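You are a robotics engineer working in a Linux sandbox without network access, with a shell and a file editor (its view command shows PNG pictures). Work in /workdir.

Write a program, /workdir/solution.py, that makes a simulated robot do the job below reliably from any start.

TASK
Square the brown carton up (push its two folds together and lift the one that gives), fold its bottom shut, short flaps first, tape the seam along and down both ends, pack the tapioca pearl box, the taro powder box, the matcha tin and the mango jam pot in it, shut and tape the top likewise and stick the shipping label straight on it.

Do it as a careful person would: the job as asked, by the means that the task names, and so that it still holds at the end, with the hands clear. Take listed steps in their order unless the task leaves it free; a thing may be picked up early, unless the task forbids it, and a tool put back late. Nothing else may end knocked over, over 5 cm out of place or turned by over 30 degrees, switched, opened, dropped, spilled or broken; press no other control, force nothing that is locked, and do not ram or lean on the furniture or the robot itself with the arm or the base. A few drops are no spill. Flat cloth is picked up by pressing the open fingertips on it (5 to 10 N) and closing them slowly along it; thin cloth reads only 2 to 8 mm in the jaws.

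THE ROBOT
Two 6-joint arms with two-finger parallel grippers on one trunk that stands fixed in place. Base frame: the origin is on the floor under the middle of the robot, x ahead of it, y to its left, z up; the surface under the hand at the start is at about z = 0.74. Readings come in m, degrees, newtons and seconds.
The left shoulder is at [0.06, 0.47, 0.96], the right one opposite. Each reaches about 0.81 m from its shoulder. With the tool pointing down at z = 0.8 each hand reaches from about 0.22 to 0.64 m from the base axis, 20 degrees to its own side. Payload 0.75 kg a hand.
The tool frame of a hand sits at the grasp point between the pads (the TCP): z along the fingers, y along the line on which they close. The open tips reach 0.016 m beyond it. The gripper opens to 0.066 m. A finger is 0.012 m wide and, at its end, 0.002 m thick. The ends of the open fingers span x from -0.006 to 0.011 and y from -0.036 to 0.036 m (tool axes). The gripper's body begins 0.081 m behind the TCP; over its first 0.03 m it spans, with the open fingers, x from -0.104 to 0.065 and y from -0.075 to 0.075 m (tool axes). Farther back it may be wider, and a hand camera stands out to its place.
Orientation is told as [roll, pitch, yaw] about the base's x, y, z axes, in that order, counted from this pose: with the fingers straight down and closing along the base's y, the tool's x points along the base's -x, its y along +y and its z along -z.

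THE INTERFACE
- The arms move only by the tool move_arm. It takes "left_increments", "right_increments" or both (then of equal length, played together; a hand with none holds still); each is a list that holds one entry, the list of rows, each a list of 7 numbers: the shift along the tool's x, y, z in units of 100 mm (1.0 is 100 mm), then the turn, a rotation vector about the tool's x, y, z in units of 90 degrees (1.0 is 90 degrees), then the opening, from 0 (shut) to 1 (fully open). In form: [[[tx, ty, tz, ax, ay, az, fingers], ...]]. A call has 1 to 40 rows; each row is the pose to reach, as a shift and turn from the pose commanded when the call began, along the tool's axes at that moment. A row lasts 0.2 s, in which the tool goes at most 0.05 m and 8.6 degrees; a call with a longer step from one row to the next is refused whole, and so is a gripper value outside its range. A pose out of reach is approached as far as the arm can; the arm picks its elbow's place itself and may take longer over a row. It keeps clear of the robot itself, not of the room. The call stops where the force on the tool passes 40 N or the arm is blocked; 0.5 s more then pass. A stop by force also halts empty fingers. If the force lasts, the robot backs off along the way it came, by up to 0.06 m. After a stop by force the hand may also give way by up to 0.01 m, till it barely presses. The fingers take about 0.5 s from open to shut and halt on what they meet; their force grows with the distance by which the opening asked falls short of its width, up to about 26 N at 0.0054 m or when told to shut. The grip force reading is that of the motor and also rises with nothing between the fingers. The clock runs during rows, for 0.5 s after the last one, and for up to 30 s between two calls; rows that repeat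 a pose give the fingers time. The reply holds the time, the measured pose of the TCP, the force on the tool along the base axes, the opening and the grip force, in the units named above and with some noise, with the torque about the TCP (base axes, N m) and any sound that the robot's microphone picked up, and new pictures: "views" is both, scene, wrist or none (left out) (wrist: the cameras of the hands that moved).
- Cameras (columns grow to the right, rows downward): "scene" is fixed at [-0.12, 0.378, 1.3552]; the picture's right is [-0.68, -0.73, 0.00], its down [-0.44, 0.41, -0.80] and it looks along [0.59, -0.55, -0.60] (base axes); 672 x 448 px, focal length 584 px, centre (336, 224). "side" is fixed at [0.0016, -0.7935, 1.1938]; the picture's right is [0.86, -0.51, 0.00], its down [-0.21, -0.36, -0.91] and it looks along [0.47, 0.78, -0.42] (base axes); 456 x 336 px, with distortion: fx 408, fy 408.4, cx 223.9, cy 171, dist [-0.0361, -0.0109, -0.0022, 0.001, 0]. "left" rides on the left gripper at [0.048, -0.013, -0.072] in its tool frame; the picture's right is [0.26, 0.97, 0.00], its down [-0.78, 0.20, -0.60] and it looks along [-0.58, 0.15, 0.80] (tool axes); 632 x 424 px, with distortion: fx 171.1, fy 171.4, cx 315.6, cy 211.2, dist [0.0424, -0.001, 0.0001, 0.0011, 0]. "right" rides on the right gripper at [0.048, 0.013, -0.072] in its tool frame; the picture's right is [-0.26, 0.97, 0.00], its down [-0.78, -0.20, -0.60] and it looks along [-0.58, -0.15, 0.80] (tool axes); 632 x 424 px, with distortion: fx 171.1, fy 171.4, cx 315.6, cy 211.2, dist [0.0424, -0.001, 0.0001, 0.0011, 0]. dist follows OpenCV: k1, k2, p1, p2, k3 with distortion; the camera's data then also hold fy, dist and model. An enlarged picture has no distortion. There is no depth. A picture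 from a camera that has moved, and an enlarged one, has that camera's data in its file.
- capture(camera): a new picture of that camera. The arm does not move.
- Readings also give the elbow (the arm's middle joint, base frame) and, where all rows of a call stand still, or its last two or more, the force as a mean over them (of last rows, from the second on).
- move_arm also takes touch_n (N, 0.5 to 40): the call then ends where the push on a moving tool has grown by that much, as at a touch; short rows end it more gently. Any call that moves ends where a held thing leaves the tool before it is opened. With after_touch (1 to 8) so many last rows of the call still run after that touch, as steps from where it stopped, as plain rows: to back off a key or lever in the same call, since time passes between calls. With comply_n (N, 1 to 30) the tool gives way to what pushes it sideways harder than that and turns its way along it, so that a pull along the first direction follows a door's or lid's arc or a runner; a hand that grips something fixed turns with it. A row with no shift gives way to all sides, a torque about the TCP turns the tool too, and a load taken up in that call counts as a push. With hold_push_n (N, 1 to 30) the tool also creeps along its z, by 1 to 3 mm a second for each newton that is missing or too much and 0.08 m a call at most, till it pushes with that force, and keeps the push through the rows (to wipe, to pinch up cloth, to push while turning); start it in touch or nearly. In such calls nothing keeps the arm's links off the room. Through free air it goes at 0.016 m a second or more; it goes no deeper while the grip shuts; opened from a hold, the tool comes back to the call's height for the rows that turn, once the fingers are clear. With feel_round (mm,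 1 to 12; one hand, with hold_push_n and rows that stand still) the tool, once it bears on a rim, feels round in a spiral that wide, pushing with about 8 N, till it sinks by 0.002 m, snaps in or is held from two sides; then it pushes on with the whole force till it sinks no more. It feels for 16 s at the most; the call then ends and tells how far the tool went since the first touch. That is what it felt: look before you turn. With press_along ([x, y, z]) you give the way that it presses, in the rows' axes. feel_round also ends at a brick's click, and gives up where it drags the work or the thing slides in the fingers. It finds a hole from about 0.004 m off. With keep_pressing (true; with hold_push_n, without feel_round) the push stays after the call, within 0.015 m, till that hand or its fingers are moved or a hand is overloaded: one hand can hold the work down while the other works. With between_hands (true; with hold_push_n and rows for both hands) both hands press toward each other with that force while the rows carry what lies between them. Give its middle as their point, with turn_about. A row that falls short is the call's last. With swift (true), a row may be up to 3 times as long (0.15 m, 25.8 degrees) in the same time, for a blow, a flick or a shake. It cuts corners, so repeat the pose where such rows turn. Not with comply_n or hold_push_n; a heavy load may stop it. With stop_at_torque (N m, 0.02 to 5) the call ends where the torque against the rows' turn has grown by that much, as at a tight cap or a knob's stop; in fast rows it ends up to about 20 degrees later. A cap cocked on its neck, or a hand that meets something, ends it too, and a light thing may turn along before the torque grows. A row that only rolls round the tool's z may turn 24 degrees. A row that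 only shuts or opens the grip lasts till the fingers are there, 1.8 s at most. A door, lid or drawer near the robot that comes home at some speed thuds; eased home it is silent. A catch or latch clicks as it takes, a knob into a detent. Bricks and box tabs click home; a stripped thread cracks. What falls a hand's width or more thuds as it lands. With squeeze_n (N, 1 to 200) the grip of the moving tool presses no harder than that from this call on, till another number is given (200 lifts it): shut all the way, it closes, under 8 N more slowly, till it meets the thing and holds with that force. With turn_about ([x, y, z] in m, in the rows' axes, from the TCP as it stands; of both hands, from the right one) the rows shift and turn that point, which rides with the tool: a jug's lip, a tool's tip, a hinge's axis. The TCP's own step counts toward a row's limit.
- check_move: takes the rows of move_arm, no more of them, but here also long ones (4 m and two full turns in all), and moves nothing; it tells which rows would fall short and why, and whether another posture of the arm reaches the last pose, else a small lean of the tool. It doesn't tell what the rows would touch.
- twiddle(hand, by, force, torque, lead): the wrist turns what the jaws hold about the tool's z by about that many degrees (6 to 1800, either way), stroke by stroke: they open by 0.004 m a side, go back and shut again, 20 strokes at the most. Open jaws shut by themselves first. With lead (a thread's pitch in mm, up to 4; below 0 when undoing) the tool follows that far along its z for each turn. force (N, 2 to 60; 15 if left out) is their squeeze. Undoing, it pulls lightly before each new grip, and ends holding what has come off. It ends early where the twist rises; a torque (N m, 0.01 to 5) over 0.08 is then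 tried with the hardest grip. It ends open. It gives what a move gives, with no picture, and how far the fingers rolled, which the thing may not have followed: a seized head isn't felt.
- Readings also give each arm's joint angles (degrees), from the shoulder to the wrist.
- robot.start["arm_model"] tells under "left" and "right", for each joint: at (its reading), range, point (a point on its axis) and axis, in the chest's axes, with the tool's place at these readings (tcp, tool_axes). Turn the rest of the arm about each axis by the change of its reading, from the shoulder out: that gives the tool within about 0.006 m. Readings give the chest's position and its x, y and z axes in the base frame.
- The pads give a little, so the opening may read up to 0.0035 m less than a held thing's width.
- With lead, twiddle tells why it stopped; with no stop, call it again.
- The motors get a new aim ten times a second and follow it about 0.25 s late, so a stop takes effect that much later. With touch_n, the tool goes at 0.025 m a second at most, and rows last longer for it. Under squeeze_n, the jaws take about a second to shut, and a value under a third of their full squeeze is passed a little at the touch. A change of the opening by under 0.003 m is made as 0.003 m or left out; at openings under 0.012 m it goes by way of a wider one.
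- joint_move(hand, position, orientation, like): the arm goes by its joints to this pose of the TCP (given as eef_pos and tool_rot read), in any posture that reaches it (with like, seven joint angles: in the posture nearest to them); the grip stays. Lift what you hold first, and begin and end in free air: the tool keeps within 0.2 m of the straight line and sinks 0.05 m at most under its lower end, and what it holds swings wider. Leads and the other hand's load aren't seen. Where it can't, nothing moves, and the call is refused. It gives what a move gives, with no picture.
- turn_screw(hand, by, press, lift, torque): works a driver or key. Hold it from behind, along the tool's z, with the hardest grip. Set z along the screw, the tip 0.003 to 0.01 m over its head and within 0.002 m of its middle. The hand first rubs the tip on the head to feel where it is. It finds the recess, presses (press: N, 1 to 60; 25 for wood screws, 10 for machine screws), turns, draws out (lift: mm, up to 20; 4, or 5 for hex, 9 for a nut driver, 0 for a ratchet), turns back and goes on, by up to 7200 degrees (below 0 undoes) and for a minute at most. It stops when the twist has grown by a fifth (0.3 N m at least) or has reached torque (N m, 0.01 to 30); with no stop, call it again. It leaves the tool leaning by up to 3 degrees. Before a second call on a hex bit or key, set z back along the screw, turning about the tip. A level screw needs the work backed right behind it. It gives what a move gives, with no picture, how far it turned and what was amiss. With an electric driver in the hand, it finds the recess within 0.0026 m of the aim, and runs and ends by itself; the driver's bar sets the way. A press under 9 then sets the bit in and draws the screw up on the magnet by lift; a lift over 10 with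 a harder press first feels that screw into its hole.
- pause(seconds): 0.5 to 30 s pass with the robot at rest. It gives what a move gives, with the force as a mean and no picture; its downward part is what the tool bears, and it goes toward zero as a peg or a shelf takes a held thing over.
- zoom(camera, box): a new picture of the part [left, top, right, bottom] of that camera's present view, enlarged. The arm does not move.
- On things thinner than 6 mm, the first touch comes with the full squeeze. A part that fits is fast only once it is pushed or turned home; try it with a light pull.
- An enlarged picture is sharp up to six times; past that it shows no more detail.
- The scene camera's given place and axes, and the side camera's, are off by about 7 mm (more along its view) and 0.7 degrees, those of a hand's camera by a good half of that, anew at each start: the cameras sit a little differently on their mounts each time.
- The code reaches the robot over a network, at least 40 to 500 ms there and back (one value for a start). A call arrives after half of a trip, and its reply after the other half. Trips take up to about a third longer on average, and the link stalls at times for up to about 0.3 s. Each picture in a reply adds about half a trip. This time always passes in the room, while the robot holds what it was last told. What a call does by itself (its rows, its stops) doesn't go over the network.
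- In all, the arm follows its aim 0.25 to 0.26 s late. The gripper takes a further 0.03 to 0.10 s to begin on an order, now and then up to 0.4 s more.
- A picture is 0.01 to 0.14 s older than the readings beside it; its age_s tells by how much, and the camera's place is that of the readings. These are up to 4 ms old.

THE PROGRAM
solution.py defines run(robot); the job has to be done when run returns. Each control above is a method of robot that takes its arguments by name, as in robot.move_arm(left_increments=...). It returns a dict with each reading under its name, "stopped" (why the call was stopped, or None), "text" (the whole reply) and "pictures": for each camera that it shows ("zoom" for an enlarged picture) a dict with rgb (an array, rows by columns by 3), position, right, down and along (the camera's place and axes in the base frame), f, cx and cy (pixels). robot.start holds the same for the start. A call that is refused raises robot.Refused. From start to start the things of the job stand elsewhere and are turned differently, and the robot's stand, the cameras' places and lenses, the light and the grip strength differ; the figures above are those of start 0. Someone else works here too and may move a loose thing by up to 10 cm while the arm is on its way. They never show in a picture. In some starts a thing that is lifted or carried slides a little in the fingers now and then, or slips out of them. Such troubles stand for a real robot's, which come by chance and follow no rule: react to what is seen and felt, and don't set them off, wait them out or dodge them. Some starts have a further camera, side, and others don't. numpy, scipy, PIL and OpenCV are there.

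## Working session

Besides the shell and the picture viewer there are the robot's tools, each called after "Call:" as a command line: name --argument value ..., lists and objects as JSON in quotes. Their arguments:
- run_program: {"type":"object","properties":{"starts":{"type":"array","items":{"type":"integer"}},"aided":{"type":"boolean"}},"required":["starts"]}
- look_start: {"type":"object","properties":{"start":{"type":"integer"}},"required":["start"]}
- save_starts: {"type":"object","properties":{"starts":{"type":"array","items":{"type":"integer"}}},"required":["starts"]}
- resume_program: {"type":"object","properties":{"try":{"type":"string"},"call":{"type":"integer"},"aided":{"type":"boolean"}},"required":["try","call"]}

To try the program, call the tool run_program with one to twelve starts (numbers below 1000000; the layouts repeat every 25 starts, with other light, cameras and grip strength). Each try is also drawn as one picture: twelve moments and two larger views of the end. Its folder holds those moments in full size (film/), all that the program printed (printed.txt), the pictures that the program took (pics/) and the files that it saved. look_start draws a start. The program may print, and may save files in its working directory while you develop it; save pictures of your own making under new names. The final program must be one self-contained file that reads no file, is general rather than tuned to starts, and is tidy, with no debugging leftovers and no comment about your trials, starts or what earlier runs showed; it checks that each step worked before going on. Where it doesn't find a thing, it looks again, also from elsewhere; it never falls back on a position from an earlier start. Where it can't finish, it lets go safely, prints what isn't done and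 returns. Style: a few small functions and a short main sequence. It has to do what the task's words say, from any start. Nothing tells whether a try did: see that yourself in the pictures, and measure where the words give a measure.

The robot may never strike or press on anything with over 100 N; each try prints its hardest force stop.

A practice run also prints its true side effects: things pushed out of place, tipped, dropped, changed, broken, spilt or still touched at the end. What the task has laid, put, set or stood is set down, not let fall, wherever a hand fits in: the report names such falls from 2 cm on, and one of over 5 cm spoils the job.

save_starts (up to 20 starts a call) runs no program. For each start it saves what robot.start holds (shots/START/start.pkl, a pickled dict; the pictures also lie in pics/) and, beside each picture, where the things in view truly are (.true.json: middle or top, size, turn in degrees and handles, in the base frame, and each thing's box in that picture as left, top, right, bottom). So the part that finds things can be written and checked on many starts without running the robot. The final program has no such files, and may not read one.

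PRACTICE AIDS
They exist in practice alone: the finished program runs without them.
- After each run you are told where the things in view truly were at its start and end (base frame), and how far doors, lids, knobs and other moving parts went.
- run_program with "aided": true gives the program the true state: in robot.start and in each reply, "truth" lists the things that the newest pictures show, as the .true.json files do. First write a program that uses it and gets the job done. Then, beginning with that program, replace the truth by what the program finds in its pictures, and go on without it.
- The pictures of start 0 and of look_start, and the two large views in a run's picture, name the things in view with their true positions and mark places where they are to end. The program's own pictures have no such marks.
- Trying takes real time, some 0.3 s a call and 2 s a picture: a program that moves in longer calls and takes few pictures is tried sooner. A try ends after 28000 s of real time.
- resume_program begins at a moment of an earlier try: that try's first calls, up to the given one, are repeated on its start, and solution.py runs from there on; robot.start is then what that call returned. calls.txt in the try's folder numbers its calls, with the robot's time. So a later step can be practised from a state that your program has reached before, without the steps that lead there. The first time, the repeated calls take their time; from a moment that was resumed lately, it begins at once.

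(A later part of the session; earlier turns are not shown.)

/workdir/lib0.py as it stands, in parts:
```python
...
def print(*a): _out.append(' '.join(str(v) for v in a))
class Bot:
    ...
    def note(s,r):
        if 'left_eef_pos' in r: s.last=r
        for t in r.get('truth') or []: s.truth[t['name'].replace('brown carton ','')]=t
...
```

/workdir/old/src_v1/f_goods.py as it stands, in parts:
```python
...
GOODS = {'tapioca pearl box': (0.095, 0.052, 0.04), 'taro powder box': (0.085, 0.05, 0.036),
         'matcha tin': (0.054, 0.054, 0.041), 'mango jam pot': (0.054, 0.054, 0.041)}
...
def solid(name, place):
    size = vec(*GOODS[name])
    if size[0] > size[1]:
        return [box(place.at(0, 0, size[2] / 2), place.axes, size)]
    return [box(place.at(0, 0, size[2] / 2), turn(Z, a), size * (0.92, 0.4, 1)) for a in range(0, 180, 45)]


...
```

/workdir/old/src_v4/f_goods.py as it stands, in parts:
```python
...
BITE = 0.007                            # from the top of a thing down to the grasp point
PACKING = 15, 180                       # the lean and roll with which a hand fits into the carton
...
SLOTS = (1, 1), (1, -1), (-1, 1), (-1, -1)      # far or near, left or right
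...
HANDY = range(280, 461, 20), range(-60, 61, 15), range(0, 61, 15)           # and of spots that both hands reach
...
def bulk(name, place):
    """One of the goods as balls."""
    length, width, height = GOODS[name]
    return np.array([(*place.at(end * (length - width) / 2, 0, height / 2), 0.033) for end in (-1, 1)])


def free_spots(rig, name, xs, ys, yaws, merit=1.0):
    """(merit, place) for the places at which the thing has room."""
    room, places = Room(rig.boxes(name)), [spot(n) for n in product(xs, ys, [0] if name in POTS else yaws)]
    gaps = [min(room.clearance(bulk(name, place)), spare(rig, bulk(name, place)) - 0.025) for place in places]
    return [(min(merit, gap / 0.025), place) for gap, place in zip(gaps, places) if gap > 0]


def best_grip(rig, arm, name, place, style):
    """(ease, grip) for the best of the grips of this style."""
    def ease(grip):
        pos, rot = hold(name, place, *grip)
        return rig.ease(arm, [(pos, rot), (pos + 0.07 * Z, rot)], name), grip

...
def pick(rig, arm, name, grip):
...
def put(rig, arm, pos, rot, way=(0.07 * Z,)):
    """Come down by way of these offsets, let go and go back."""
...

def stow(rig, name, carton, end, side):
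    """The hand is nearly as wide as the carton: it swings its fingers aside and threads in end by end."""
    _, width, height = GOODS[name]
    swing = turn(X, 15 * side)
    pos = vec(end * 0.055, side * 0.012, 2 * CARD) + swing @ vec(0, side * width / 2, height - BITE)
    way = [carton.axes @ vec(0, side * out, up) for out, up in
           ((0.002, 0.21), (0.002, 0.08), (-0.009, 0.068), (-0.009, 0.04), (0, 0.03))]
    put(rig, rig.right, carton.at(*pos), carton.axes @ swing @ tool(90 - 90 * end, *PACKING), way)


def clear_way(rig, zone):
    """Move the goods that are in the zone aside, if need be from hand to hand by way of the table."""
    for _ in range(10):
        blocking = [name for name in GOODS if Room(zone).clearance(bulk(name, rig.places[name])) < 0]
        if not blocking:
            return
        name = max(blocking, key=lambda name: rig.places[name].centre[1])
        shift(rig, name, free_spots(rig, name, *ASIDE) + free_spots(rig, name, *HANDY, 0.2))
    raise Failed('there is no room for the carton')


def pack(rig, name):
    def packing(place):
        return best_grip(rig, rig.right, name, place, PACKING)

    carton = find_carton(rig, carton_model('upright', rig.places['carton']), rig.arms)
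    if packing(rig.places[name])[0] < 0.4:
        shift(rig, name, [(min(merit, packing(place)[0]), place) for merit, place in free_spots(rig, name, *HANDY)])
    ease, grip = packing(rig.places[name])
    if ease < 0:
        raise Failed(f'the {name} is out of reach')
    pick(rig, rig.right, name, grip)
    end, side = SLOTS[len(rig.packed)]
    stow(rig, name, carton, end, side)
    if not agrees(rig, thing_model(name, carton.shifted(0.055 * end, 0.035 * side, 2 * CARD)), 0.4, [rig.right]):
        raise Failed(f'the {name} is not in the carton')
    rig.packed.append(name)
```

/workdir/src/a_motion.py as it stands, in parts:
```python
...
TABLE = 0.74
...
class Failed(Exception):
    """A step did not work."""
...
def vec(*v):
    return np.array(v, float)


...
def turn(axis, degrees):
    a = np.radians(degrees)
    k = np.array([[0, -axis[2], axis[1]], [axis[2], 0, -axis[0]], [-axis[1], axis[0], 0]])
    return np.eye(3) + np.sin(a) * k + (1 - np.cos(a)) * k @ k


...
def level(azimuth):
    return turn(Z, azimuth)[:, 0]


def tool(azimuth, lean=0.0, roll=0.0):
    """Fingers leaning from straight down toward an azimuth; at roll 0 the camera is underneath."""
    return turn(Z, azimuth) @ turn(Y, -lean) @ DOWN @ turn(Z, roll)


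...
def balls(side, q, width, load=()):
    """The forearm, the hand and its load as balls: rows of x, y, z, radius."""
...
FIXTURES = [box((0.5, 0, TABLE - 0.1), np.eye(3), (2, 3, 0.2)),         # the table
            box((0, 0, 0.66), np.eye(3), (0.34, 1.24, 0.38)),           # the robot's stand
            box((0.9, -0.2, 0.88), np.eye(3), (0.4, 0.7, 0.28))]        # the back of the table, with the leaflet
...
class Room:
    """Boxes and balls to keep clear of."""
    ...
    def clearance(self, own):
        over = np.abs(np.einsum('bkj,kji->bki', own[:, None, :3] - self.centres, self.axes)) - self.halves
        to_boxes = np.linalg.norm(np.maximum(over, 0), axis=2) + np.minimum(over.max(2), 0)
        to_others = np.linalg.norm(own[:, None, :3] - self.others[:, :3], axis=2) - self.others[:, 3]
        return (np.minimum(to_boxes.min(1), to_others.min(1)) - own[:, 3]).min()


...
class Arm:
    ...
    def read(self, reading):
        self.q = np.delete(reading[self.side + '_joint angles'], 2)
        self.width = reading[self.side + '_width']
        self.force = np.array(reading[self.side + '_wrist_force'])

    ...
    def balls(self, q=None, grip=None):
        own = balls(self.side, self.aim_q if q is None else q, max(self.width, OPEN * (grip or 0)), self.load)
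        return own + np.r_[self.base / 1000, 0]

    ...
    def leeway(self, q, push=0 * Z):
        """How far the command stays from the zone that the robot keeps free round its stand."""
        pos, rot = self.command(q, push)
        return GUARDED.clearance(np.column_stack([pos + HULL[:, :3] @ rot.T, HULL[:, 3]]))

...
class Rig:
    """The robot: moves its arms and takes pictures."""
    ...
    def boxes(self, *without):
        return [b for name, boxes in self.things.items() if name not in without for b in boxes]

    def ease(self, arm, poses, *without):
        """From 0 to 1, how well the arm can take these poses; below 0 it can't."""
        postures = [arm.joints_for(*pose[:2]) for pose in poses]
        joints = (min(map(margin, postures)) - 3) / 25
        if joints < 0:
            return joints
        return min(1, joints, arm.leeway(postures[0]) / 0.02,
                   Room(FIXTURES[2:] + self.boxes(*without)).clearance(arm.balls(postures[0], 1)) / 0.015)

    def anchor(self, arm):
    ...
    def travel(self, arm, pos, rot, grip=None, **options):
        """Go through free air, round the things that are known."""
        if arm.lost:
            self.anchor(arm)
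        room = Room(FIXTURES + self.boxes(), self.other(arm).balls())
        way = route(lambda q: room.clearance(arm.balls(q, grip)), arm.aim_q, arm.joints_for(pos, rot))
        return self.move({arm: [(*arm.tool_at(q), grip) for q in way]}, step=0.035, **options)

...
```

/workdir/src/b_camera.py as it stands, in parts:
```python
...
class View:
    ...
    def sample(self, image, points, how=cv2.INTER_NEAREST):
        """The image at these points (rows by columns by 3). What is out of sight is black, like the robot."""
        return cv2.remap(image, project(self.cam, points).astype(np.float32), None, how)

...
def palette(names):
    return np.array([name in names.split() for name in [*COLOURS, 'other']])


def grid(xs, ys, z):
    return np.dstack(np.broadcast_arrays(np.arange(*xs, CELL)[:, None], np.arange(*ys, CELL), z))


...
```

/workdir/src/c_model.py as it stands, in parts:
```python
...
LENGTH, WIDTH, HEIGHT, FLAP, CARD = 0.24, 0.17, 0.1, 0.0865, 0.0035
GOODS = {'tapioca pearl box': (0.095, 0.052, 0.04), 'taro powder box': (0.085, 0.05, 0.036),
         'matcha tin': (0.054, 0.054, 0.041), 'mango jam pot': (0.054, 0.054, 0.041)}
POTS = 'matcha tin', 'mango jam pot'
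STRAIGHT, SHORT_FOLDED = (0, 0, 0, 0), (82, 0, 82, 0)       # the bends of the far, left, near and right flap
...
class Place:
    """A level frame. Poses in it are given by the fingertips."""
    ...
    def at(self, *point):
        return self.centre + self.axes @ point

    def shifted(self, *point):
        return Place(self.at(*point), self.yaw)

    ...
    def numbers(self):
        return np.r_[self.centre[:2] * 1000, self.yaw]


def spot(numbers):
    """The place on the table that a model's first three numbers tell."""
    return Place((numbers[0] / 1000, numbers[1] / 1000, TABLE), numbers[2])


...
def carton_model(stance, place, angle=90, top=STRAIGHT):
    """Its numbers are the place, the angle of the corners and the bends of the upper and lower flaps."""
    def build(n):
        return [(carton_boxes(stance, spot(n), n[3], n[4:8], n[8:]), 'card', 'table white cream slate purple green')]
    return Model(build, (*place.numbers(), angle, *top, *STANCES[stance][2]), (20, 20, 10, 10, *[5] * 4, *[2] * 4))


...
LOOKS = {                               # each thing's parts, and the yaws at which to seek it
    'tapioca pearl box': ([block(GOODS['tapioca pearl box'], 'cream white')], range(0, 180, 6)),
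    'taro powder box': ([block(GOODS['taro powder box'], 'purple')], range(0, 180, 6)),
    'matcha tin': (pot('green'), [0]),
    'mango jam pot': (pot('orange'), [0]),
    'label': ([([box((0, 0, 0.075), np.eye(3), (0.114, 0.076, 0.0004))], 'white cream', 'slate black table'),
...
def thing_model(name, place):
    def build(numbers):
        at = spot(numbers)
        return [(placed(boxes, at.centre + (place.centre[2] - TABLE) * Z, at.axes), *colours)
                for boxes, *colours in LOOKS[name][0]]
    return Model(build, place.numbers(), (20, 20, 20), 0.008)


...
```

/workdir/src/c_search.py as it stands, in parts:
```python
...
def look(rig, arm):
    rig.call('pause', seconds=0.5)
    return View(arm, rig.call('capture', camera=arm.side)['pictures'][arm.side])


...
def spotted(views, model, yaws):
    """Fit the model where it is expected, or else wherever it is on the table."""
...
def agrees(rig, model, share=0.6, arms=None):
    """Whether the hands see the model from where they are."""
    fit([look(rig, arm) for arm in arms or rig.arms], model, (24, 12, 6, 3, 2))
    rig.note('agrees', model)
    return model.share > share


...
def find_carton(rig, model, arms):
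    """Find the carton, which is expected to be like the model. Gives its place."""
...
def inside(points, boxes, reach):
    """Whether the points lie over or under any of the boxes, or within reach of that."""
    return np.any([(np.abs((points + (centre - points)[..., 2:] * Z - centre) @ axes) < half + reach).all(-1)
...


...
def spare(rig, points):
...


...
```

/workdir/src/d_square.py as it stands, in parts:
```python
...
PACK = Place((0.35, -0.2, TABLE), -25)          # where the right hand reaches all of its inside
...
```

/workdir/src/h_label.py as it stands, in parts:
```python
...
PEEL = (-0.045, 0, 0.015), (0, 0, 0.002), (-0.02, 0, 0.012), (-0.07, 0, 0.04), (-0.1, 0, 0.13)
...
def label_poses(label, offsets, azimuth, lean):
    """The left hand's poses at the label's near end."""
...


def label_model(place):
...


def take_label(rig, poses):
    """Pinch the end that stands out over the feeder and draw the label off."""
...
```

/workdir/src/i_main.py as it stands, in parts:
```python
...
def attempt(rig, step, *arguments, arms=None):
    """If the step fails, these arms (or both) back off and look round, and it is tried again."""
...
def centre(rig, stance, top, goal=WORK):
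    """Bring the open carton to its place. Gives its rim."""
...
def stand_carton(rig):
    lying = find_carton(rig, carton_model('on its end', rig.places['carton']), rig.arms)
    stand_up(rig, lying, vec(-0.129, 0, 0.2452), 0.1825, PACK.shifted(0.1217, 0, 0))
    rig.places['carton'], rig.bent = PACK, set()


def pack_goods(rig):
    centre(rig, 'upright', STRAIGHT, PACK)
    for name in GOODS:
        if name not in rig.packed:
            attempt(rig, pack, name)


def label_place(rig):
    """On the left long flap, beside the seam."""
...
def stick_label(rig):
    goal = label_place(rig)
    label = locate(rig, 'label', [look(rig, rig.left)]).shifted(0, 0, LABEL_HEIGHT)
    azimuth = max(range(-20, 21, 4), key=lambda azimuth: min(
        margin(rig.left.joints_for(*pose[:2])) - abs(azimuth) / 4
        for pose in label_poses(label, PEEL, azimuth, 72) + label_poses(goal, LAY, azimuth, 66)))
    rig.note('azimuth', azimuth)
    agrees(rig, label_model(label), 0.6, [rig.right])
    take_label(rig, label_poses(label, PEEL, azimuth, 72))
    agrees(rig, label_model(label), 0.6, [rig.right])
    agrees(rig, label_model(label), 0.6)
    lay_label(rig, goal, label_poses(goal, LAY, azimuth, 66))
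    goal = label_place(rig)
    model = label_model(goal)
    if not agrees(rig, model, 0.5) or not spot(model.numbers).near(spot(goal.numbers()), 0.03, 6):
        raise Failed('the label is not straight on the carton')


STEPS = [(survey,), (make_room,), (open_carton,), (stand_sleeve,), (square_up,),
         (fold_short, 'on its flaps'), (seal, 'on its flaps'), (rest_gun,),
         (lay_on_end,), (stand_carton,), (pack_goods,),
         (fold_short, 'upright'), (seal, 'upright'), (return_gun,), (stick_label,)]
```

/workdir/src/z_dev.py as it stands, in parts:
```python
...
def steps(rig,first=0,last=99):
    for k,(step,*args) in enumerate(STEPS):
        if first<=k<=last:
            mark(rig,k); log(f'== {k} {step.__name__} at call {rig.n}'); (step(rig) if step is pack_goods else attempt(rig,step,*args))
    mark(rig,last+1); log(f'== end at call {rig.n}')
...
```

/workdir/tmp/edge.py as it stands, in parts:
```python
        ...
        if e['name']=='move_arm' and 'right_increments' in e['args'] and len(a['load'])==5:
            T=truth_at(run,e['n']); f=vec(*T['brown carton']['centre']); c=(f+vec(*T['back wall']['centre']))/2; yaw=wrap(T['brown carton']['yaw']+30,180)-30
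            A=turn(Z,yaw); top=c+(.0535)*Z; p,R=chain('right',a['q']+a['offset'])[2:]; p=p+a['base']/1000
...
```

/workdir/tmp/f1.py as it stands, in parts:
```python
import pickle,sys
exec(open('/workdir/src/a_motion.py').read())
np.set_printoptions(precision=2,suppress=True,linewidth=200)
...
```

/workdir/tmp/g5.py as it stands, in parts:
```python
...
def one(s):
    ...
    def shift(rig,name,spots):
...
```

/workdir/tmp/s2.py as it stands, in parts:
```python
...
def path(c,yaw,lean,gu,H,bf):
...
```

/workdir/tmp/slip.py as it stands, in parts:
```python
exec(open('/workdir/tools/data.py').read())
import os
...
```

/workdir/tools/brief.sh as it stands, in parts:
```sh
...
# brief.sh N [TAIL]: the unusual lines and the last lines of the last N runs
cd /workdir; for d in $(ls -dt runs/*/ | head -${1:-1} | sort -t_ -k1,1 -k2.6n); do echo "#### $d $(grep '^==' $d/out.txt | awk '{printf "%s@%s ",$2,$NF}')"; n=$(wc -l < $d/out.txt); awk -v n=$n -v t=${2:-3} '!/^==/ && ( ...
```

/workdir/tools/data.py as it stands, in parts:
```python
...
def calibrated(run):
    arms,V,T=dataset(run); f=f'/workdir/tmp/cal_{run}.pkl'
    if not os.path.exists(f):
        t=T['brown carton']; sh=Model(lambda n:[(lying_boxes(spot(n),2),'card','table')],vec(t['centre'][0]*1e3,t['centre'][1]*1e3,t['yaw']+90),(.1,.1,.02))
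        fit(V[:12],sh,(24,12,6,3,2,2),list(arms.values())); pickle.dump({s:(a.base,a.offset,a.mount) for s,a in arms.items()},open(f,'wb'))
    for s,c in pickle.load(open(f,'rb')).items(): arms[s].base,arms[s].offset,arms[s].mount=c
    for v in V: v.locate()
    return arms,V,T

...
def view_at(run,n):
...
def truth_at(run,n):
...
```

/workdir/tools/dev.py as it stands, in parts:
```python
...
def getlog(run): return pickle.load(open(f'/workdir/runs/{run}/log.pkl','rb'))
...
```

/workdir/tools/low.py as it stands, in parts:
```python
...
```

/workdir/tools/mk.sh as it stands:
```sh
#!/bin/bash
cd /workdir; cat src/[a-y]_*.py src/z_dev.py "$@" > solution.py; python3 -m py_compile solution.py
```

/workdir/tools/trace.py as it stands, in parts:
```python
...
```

```bash
cd /workdir && awk '/^== 10/,/^== 11/' runs/102_start9/out.txt | cut -c1-100 | sed -n 2,8p; python3 tools/trace.py 102_start9 317 324;  awk '/^== 10/,/^== 11/' runs/102_start11/out.txt | cut -c1-100 | sed -n 3,12p; cat > tmp/inside.py <<'E'
exec(open('/workdir/tools/data.py').read())
import os
TINT={'tapioca pearl box':'cream white','taro powder box':'purple','matcha tin':'green','mango jam pot':'orange'}
for d in sorted(glob.glob('/workdir/runs/10[12]_*')):
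    run=os.path.basename(d); L=getlog(run); out=[]
    for l in open(d+'/out.txt').read().split('== 10')[-1].split('== 11')[0].splitlines():
        if 'agrees' in l and '== 10' in open(d+'/out.txt').read():
            n=int(l[1:l.index(']')]); v=view_at(run,n); T=truth_at(run,n); f=vec(*T['brown carton']['centre']); c=(f+vec(*T['back wall']['centre']))/2
            P=Place(c,T['brown carton']['yaw']); cells=grid((-.11,.11),(-.075,.075),0)@P.axes.T+vec(c[0],c[1],TABLE+.04)
            seen=v.sample(v.colours,cells); out.append(' '.join('%2.0f'%(palette(t)[seen].sum()*.16) for t in TINT.values())+' b%2.0f'%(100*(seen==0).mean()))
    print(run[4:].ljust(8),' | '.join(out))
E
grep -n 'def view_at' -A8 tools/data.py; python3 tmp/inside.py
```

```text
[310] carton 350 -198 -26 92 sh 0.93 e 2 5 -1  
[316] carton 350 -197 -26 92 sh 0.91 e 2 5 -1  
[320] tapioc 250 90 18 sh 0.79 e 0 2 0  
[331] agrees [ 418.  -191.7  -24.1] share 0.94
[337] carton 351 -197 -26 91 sh 0.98 e 2 4 -1  
[341] taro p 398 274 7 sh 1.00 e -1 5 1  
[352] taro p 299 33 30 sh 1.00 e 1 5 1  
317 l tip [360 239 304] err [-3  2 -1] [1 0 0] push [0 0 0] F [ 0 -1  0] w 65.6
318 r tip [252  96  86] err [-2  4 -2] [0 0 0] push [0 0 0] F [-2 -8  0] w 65.5
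321 r tip [251  93  66] err [-3  2 -2] [0 0 1] push [0 0 0] F [0 0 2] w 65.5
322 r tip [252  91  16] err [-2 -1 -2] [0 0 0] push [0 0 0] F [2 1 1] w 65.5
323 r tip [251  91  15] err [-3  0 -2] [0 0 0] push [0 0 0] F [-2 -5  4] w 51.5
324 r tip [250  92  82] err [-4  0 -6] [-1  0  0] push [0 0 0] F [ 1  1 -4] w 51.5
[316] carton 350 -199 -25 90 sh 0.98 e -2 0 0  
[320] tapioc 471 85 93 sh 1.00 e 0 0 0  
[331] tapioc 278 46 45 sh 1.00 e -1 -1 0  
[335] tapioc 278 46 45 sh 1.00 e -1 -1 0  
[346] agrees [ 414.7 -191.2  -23.7] share 0.99
[352] carton 350 -199 -25 90 sh 0.98 e -2 0 0  
[356] taro p 355 345 154 sh 1.00 e 0 0 0  
[367] taro p 276 44 45 sh 1.00 e -1 -1 0  
[372] taro p 276 44 45 sh 1.00 e -1 -1 0  
[383] agrees [ 384.  -256.5  -24.6] share 0.99
51:def view_at(run,n):
52-    f,e=views_of(run)[n]; a=Arm.__new__(Arm); a.__dict__.update(e['arms'][e['args']['camera']]); return View(a,loadpic(f))
53-def truth_at(run,n):
54-    T={}
55-    for e in getlog(run):
56-        if e['n']<=n:
57-            for t in e['reply'].get('truth') or []: T[t['name'].replace('brown carton ','')]=t
58-    return T
start0   51  0  0  3 b33 | 47 42  0  6 b13 | 62 48 15  1 b12 | 23 48 14 12 b39
start1   51  0  0  7 b32 | 48 42  0 14 b10 | 59 48 15  0 b10 | 24 51 14 12 b36
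start15  53  0  0 17 b26 | 44 43  0 22 b10 | 54 46 15  2 b10 | 30 48  9 14 b28
start17  
start5   52  0  0  8 b27 | 46 44  0 11 b14 | 58 43 14  0 b13 | 27 49 14 12 b36
start8   51  0  0  8 b28 | 42 44  0 15 b12 | 61 46 14  1 b10 | 26 46 14 12 b37
start10  51  0  0 12 b34 | 45 40  0 21 b 7 | 55 47 14  2 b12 | 25 48 10 13 b30
start11  50  0  0  8 b32 | 43 45  0 13 b15 | 63 45 14  1 b17 | 27 47 13 11 b39
start12  50  0  0 14 b30 | 49 42  0 20 b14 | 57 40 14  1 b13 | 24 48 14 13 b32
start17  49  0  0 12 b33 | 50 39  0 24 b11 | 53 41 15  2 b13 | 23 46 11 13 b32
start3   54  0  0 12 b30 | 48 40  0 19 b10 | 57 42 15  2 b15 | 27 48 12 14 b29
start6   
start7   46  0  0 11 b38 | 43 44  0 24 b10 | 58 48 14  2 b12 | 24 48 11 12 b36
start9   52  0  0 11 b32 | 42 44  0 18 b10 | 54 42 15  2 b15 | 24 49 11 12 b32
```

```bash
cd /workdir && python3 - <<'E'
def sub(f,a,b,n=1):
    s=open(f).read(); assert s.count(a)>=1,(f,a); open(f,'w').write(s.replace(a,b,n))
sub('src/a_motion.py','''        return min(1, joints, arm.leeway(postures[0]) / 0.02,
                   Room(FIXTURES[2:] + self.boxes(*without)).clearance(arm.balls(postures[0], 1)) / 0.015)
''','''        hand = np.vstack([arm.balls(q, 1) for q in postures])
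        return min(1, joints, arm.leeway(postures[0]) / 0.02,
                   (Room(FIXTURES[2:] + self.boxes(*without)).clearance(hand) + 0.002) / 0.017)
''')
sub('src/f_goods.py',"rig.ease(arm, [(pos, rot), (pos + 0.07 * Z, rot)], name), grip","rig.ease(arm, [(pos + up * Z, rot) for up in (0, 0.025, 0.048, 0.07)], name), grip")
s=open('src/f_goods.py').read()
a=s.index('def stow('); b=s.index('def clear_way(')
c=s.index('def pack(')
s=s[:a]+s[b:c]+'''def fetch(rig, name):
    """Take one of the goods with the right hand's packing grip; if need be, bring it within reach of that."""
    def packing(place):
        return best_grip(rig, rig.right, name, place, PACKING)

    if packing(rig.places[name])[0] < 0.4:
        shift(rig, name, [(min(merit, packing(place)[0]), place) for merit, place in free_spots(rig, name, *HANDY)])
    ease, grip = packing(rig.places[name])
    if ease < 0:
        raise Failed(f'the {name} is out of reach')
    pick(rig, rig.right, name, grip)


def slot_place(carton, end, side):
    return carton.shifted(0.055 * end, 0.036 * side, 2 * CARD)


def slot_poses(name, carton, end, side):
    """The hand is nearly as wide as the carton: it swings its fingers aside and threads in end by end.
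    Gives its last pose and the offsets on the way there."""
    _, width, height = GOODS[name]
    swing = turn(X, 15 * side)
    pos = vec(end * 0.055, side * 0.012, 2 * CARD) + swing @ vec(0, side * width / 2, height - BITE)
    way = [carton.axes @ vec(0, side * out, up) for out, up in
           ((0.002, 0.21), (0.002, 0.08), (-0.009, 0.068), (-0.009, 0.04), (0, 0.03))]
    return carton.at(*pos), carton.axes @ swing @ tool(90 - 90 * end, *PACKING), way


def within(carton, place):
    return (np.abs(carton.axes.T @ (place.centre - carton.centre))[:2] < (LENGTH / 2, WIDTH / 2)).all()


def seen_inside(rig, name, carton, end, side):
    """Look into the carton, from both its ends if need be."""
    model, views = thing_model(name, slot_place(carton, end, side)), []
    for over in (end, -end):
        pos, rot, way = slot_poses(name, carton, over, side)
        rig.travel(rig.right, pos + way[0], rot, 1)
        views.append(look(rig, rig.right))
        if spotted(views, model, LOOKS[name][1]):
            rig.places[name] = spot(model.numbers)
            rig.note('inside', model)
            return within(carton, rig.places[name])
    return False


def pack(rig, name):
    """Set one of the goods in the first free quarter of the carton, unless it has slipped in already."""
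    carton = find_carton(rig, carton_model('upright', rig.places['carton']), rig.arms)
    taken = Room(FIXTURES[1:] + [b for other in rig.packed for b in solid(other, rig.places[other])])
    slot = max(SLOTS, key=lambda slot: min(-0.003, taken.clearance(bulk(name, slot_place(carton, *slot)))))
    if name in rig.things and not within(carton, rig.places[name]):
        fetch(rig, name)
        put(rig, rig.right, *slot_poses(name, carton, *slot))
    rig.things.pop(name, None)
    if not seen_inside(rig, name, carton, *slot):
        raise Failed(f'the {name} is not in the carton')
    rig.packed.append(name)
'''
open('src/f_goods.py','w').write(s)
sub('src/i_main.py',"""    agrees(rig, label_model(label), 0.6, [rig.right])
    take_label(rig, label_poses(label, PEEL, azimuth, 72))
    agrees(rig, label_model(label), 0.6, [rig.right])
    agrees(rig, label_model(label), 0.6)
""","""    take_label(rig, label_poses(label, PEEL, azimuth, 72))
    if agrees(rig, label_model(label), 0.5, [rig.left]):
        raise Failed('the label is still on the feeder')
""")
sub('src/i_main.py',"""def pack_goods(rig):
    centre(rig, 'upright', STRAIGHT, PACK)
    for name in GOODS:
        if name not in rig.packed:
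            attempt(rig, pack, name)


""","")
sub('src/i_main.py',"""    rig.places['carton'], rig.bent = PACK, set()
""","""    rig.places['carton'], rig.bent = PACK, set()
""")
s=open('src/i_main.py').read()
s=s[:s.index('STEPS = ')]+'''STEPS = [('find the things', survey),
         ('make room on the table', make_room),
         ('open the flat carton', open_carton),
         ('stand it bottom up', stand_sleeve),
         ('square it', square_up),
         ('fold the short bottom flaps', fold_short, 'on its flaps'),
         ('shut and tape the bottom', seal, 'on its flaps'),
         ('lay the tape gun aside', rest_gun),
         ('tip the carton over', lay_on_end),
         ('stand it upright', stand_carton),
         ('bring it into place', centre, 'upright', STRAIGHT, PACK),
         *((f'pack the {name}', pack, name) for name in GOODS),
         ('fold the short top flaps', fold_short, 'upright'),
         ('shut and tape the top', seal, 'upright'),
         ('put the tape gun back', return_gun),
         ('stick the label on', stick_label)]


def run(robot):
    rig = Rig(robot)
    for done, (_, step, *arguments) in enumerate(STEPS):
        try:
            attempt(rig, step, *arguments)
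        except (Failed, robot.Refused) as trouble:
            print(f'Gave up: {trouble}. Not done: ' + '; '.join(text for text, *_ in STEPS[done:]) + '.')
            return
    print('The carton is packed, taped and labelled.')
'''
open('src/i_main.py','w').write(s)
sub('src/z_dev.py',"for k,(step,*args) in enumerate(STEPS):","for k,(_,step,*args) in enumerate(STEPS):")
sub('src/z_dev.py',"(step(rig) if step is pack_goods else attempt(rig,step,*args))","attempt(rig,step,*args)")
E
cat tmp/g5.py; tools/mk.sh exp/all.py
```

```text
exec(open('/workdir/tools/dev.py').read())
import time,copy
from multiprocessing import Pool
base=mkrig('098_start4',1)
def truth(s): return {t['name']:t for f in glob.glob(f'/workdir/shots/{s}/pics/*.true.json') for t in (lambda j:j['things'] if isinstance(j,dict) else j)(json.load(open(f)))}
def one(s):
    global shift
    rig=copy.deepcopy(base); rig.note=lambda*a:0; T=truth(s); rig.things={}; rig.places={}; out=[]
    for n in GOODS: rig.places[n]=Place((*T[n]['centre'][:2],TABLE),T[n]['yaw']); rig.things[n]=solid(n,rig.places[n])
    t=T['shipping label']; rig.things['label']=solid('label',Place((*t['centre'][:2],TABLE),t['yaw']+90))
    t=T['brown carton']; flat=rig.places['carton']=Place((*t['centre'][:2],TABLE),t['yaw']+90); m=flat_model(flat); rig.things['carton']=m.build(m.numbers)[0][0]
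    cells=grid(*AREA,TABLE); near=max(.2,min(.295,min(p.centre[0] for p in rig.places.values())-.06))
    free=(cells[...,0]>near)&(cells[...,1]<.44)&(cells[...,0]<.68)&~inside(cells,rig.things['label'],0); rig.spare=CELL*distance_transform_edt(free)
    rig.places['tape gun']=rig.places['home of the gun']=GUN_REST
    def shift(rig,name,spots):
        plan=plan_carry(rig,name,spots)
        if not plan: raise Failed(name+' out of reach')
        arm,grip,place,last=plan; e=best_grip(rig,arm,name,rig.places[name],grip[1:])[0]; e2=best_grip(rig,arm,name,place,last[1:])[0]
        out.append(f'{name[:3]}{arm.side[0].upper()}{grip[3] or ""}:{min(e,e2):.1f}>({place.numbers()[0]:.0f},{place.numbers()[1]:.0f})'); rig.places[name]=place; rig.things[name]=solid(name,place)
    try:
        make_room(rig); out.append('||')
        c=carton_model('upright',PACK); rig.things['carton']=c.build(c.numbers)[0][0]
        for name in GOODS:
            packing=lambda place:best_grip(rig, rig.right, name, place, PACKING)
            if packing(rig.places[name])[0] < 0.4: shift(rig, name, [(min(merit, packing(place)[0]), place) for merit, place in free_spots(rig, name, *HANDY)])
            out.append('%.1f'%packing(rig.places[name])[0]); del rig.things[name]
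    except Failed as e: out.append('FAIL '+str(e))
    return f'{s} '+' '.join(out)
with Pool(4) as P:
    for l in P.map(one,(2,4,8,12,15,24)): print(l)
```

```bash
cd /workdir && nproc && python3 - <<'E'
s=open('tmp/g5.py').read()
s=s.replace("def one(s):\n    global shift","def one(job):\n    global shift\n    s,seed=job; rng=np.random.default_rng(seed*25+s); victim=list(GOODS)[rng.integers(4)] if seed else None")
s=s.replace("""        for name in GOODS:
            packing=""","""        for name in GOODS:
            if name==victim:
                for _ in range(100):
                    P=Place(rig.places[name].centre+rng.uniform(.05,.1)*level(rng.uniform(0,360)),rig.places[name].yaw+rng.uniform(-30,30))
                    if Room(rig.boxes(name)).clearance(bulk(name,P))>0.004 and spare(rig,bulk(name,P))>.03 and not inside(bulk(name,P)[:,:3],rig.things['label'],.025).any(): break
                rig.places[name]=P; rig.things[name]=solid(name,P); out.append('MOVED'+str(P.numbers().round()))
            packing=""")
s=s[:s.index('with Pool')]+'''with Pool(os.cpu_count()) as P:
    R=P.map(one,[(s,seed) for s in range(25) for seed in range(int(sys.argv[1]),int(sys.argv[2]))],1)
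print(len(R))
import re
for l in R:
    if 'FAIL' in l or re.search(r'[: ](0\\.[012]|-0\\.\\d)',l): print(l[:230])
'''
open('tmp/g6.py','w').write('import os\n'+s)
E
time python3 tmp/g6.py 0 3
```

```text
2
Still running in the background as job /tmp/bash_jobs.1000/41457ab966a6 (pid 15458).
```

```bash
cat /tmp/bash_jobs.1000/41457ab966a6/stdout /tmp/bash_jobs.1000/41457ab966a6/stderr
```

```text
2
75
4 tarR21:0.2>(460,15) tarL:0.5>(340,300) || tapL:0.9>(300,30) 0.8 tarL:0.8>(320,15) 0.9 matL:1.0>(320,15) 0.9 manL:1.0>(320,15) 0.9
4 tarR21:0.2>(460,15) tarL:0.5>(340,300) || tapL:0.9>(300,30) 0.8 tarL:0.8>(320,15) 0.9 matL:1.0>(320,15) 0.9 MOVED[350. 182. 168.] manL:1.0>(320,15) 0.9
4 tarR21:0.2>(460,15) tarL:0.5>(340,300) || tapL:0.9>(300,30) 0.8 MOVED[407. 336. -85.] tarL:0.8>(320,15) 0.9 matL:1.0>(320,15) 0.9 manL:1.0>(320,15) 0.9
10 || MOVED[602.  30.  27.] FAIL the tapioca pearl box is out of reach

real	10m29.477s
user	20m12.798s
sys	0m0.499s
```

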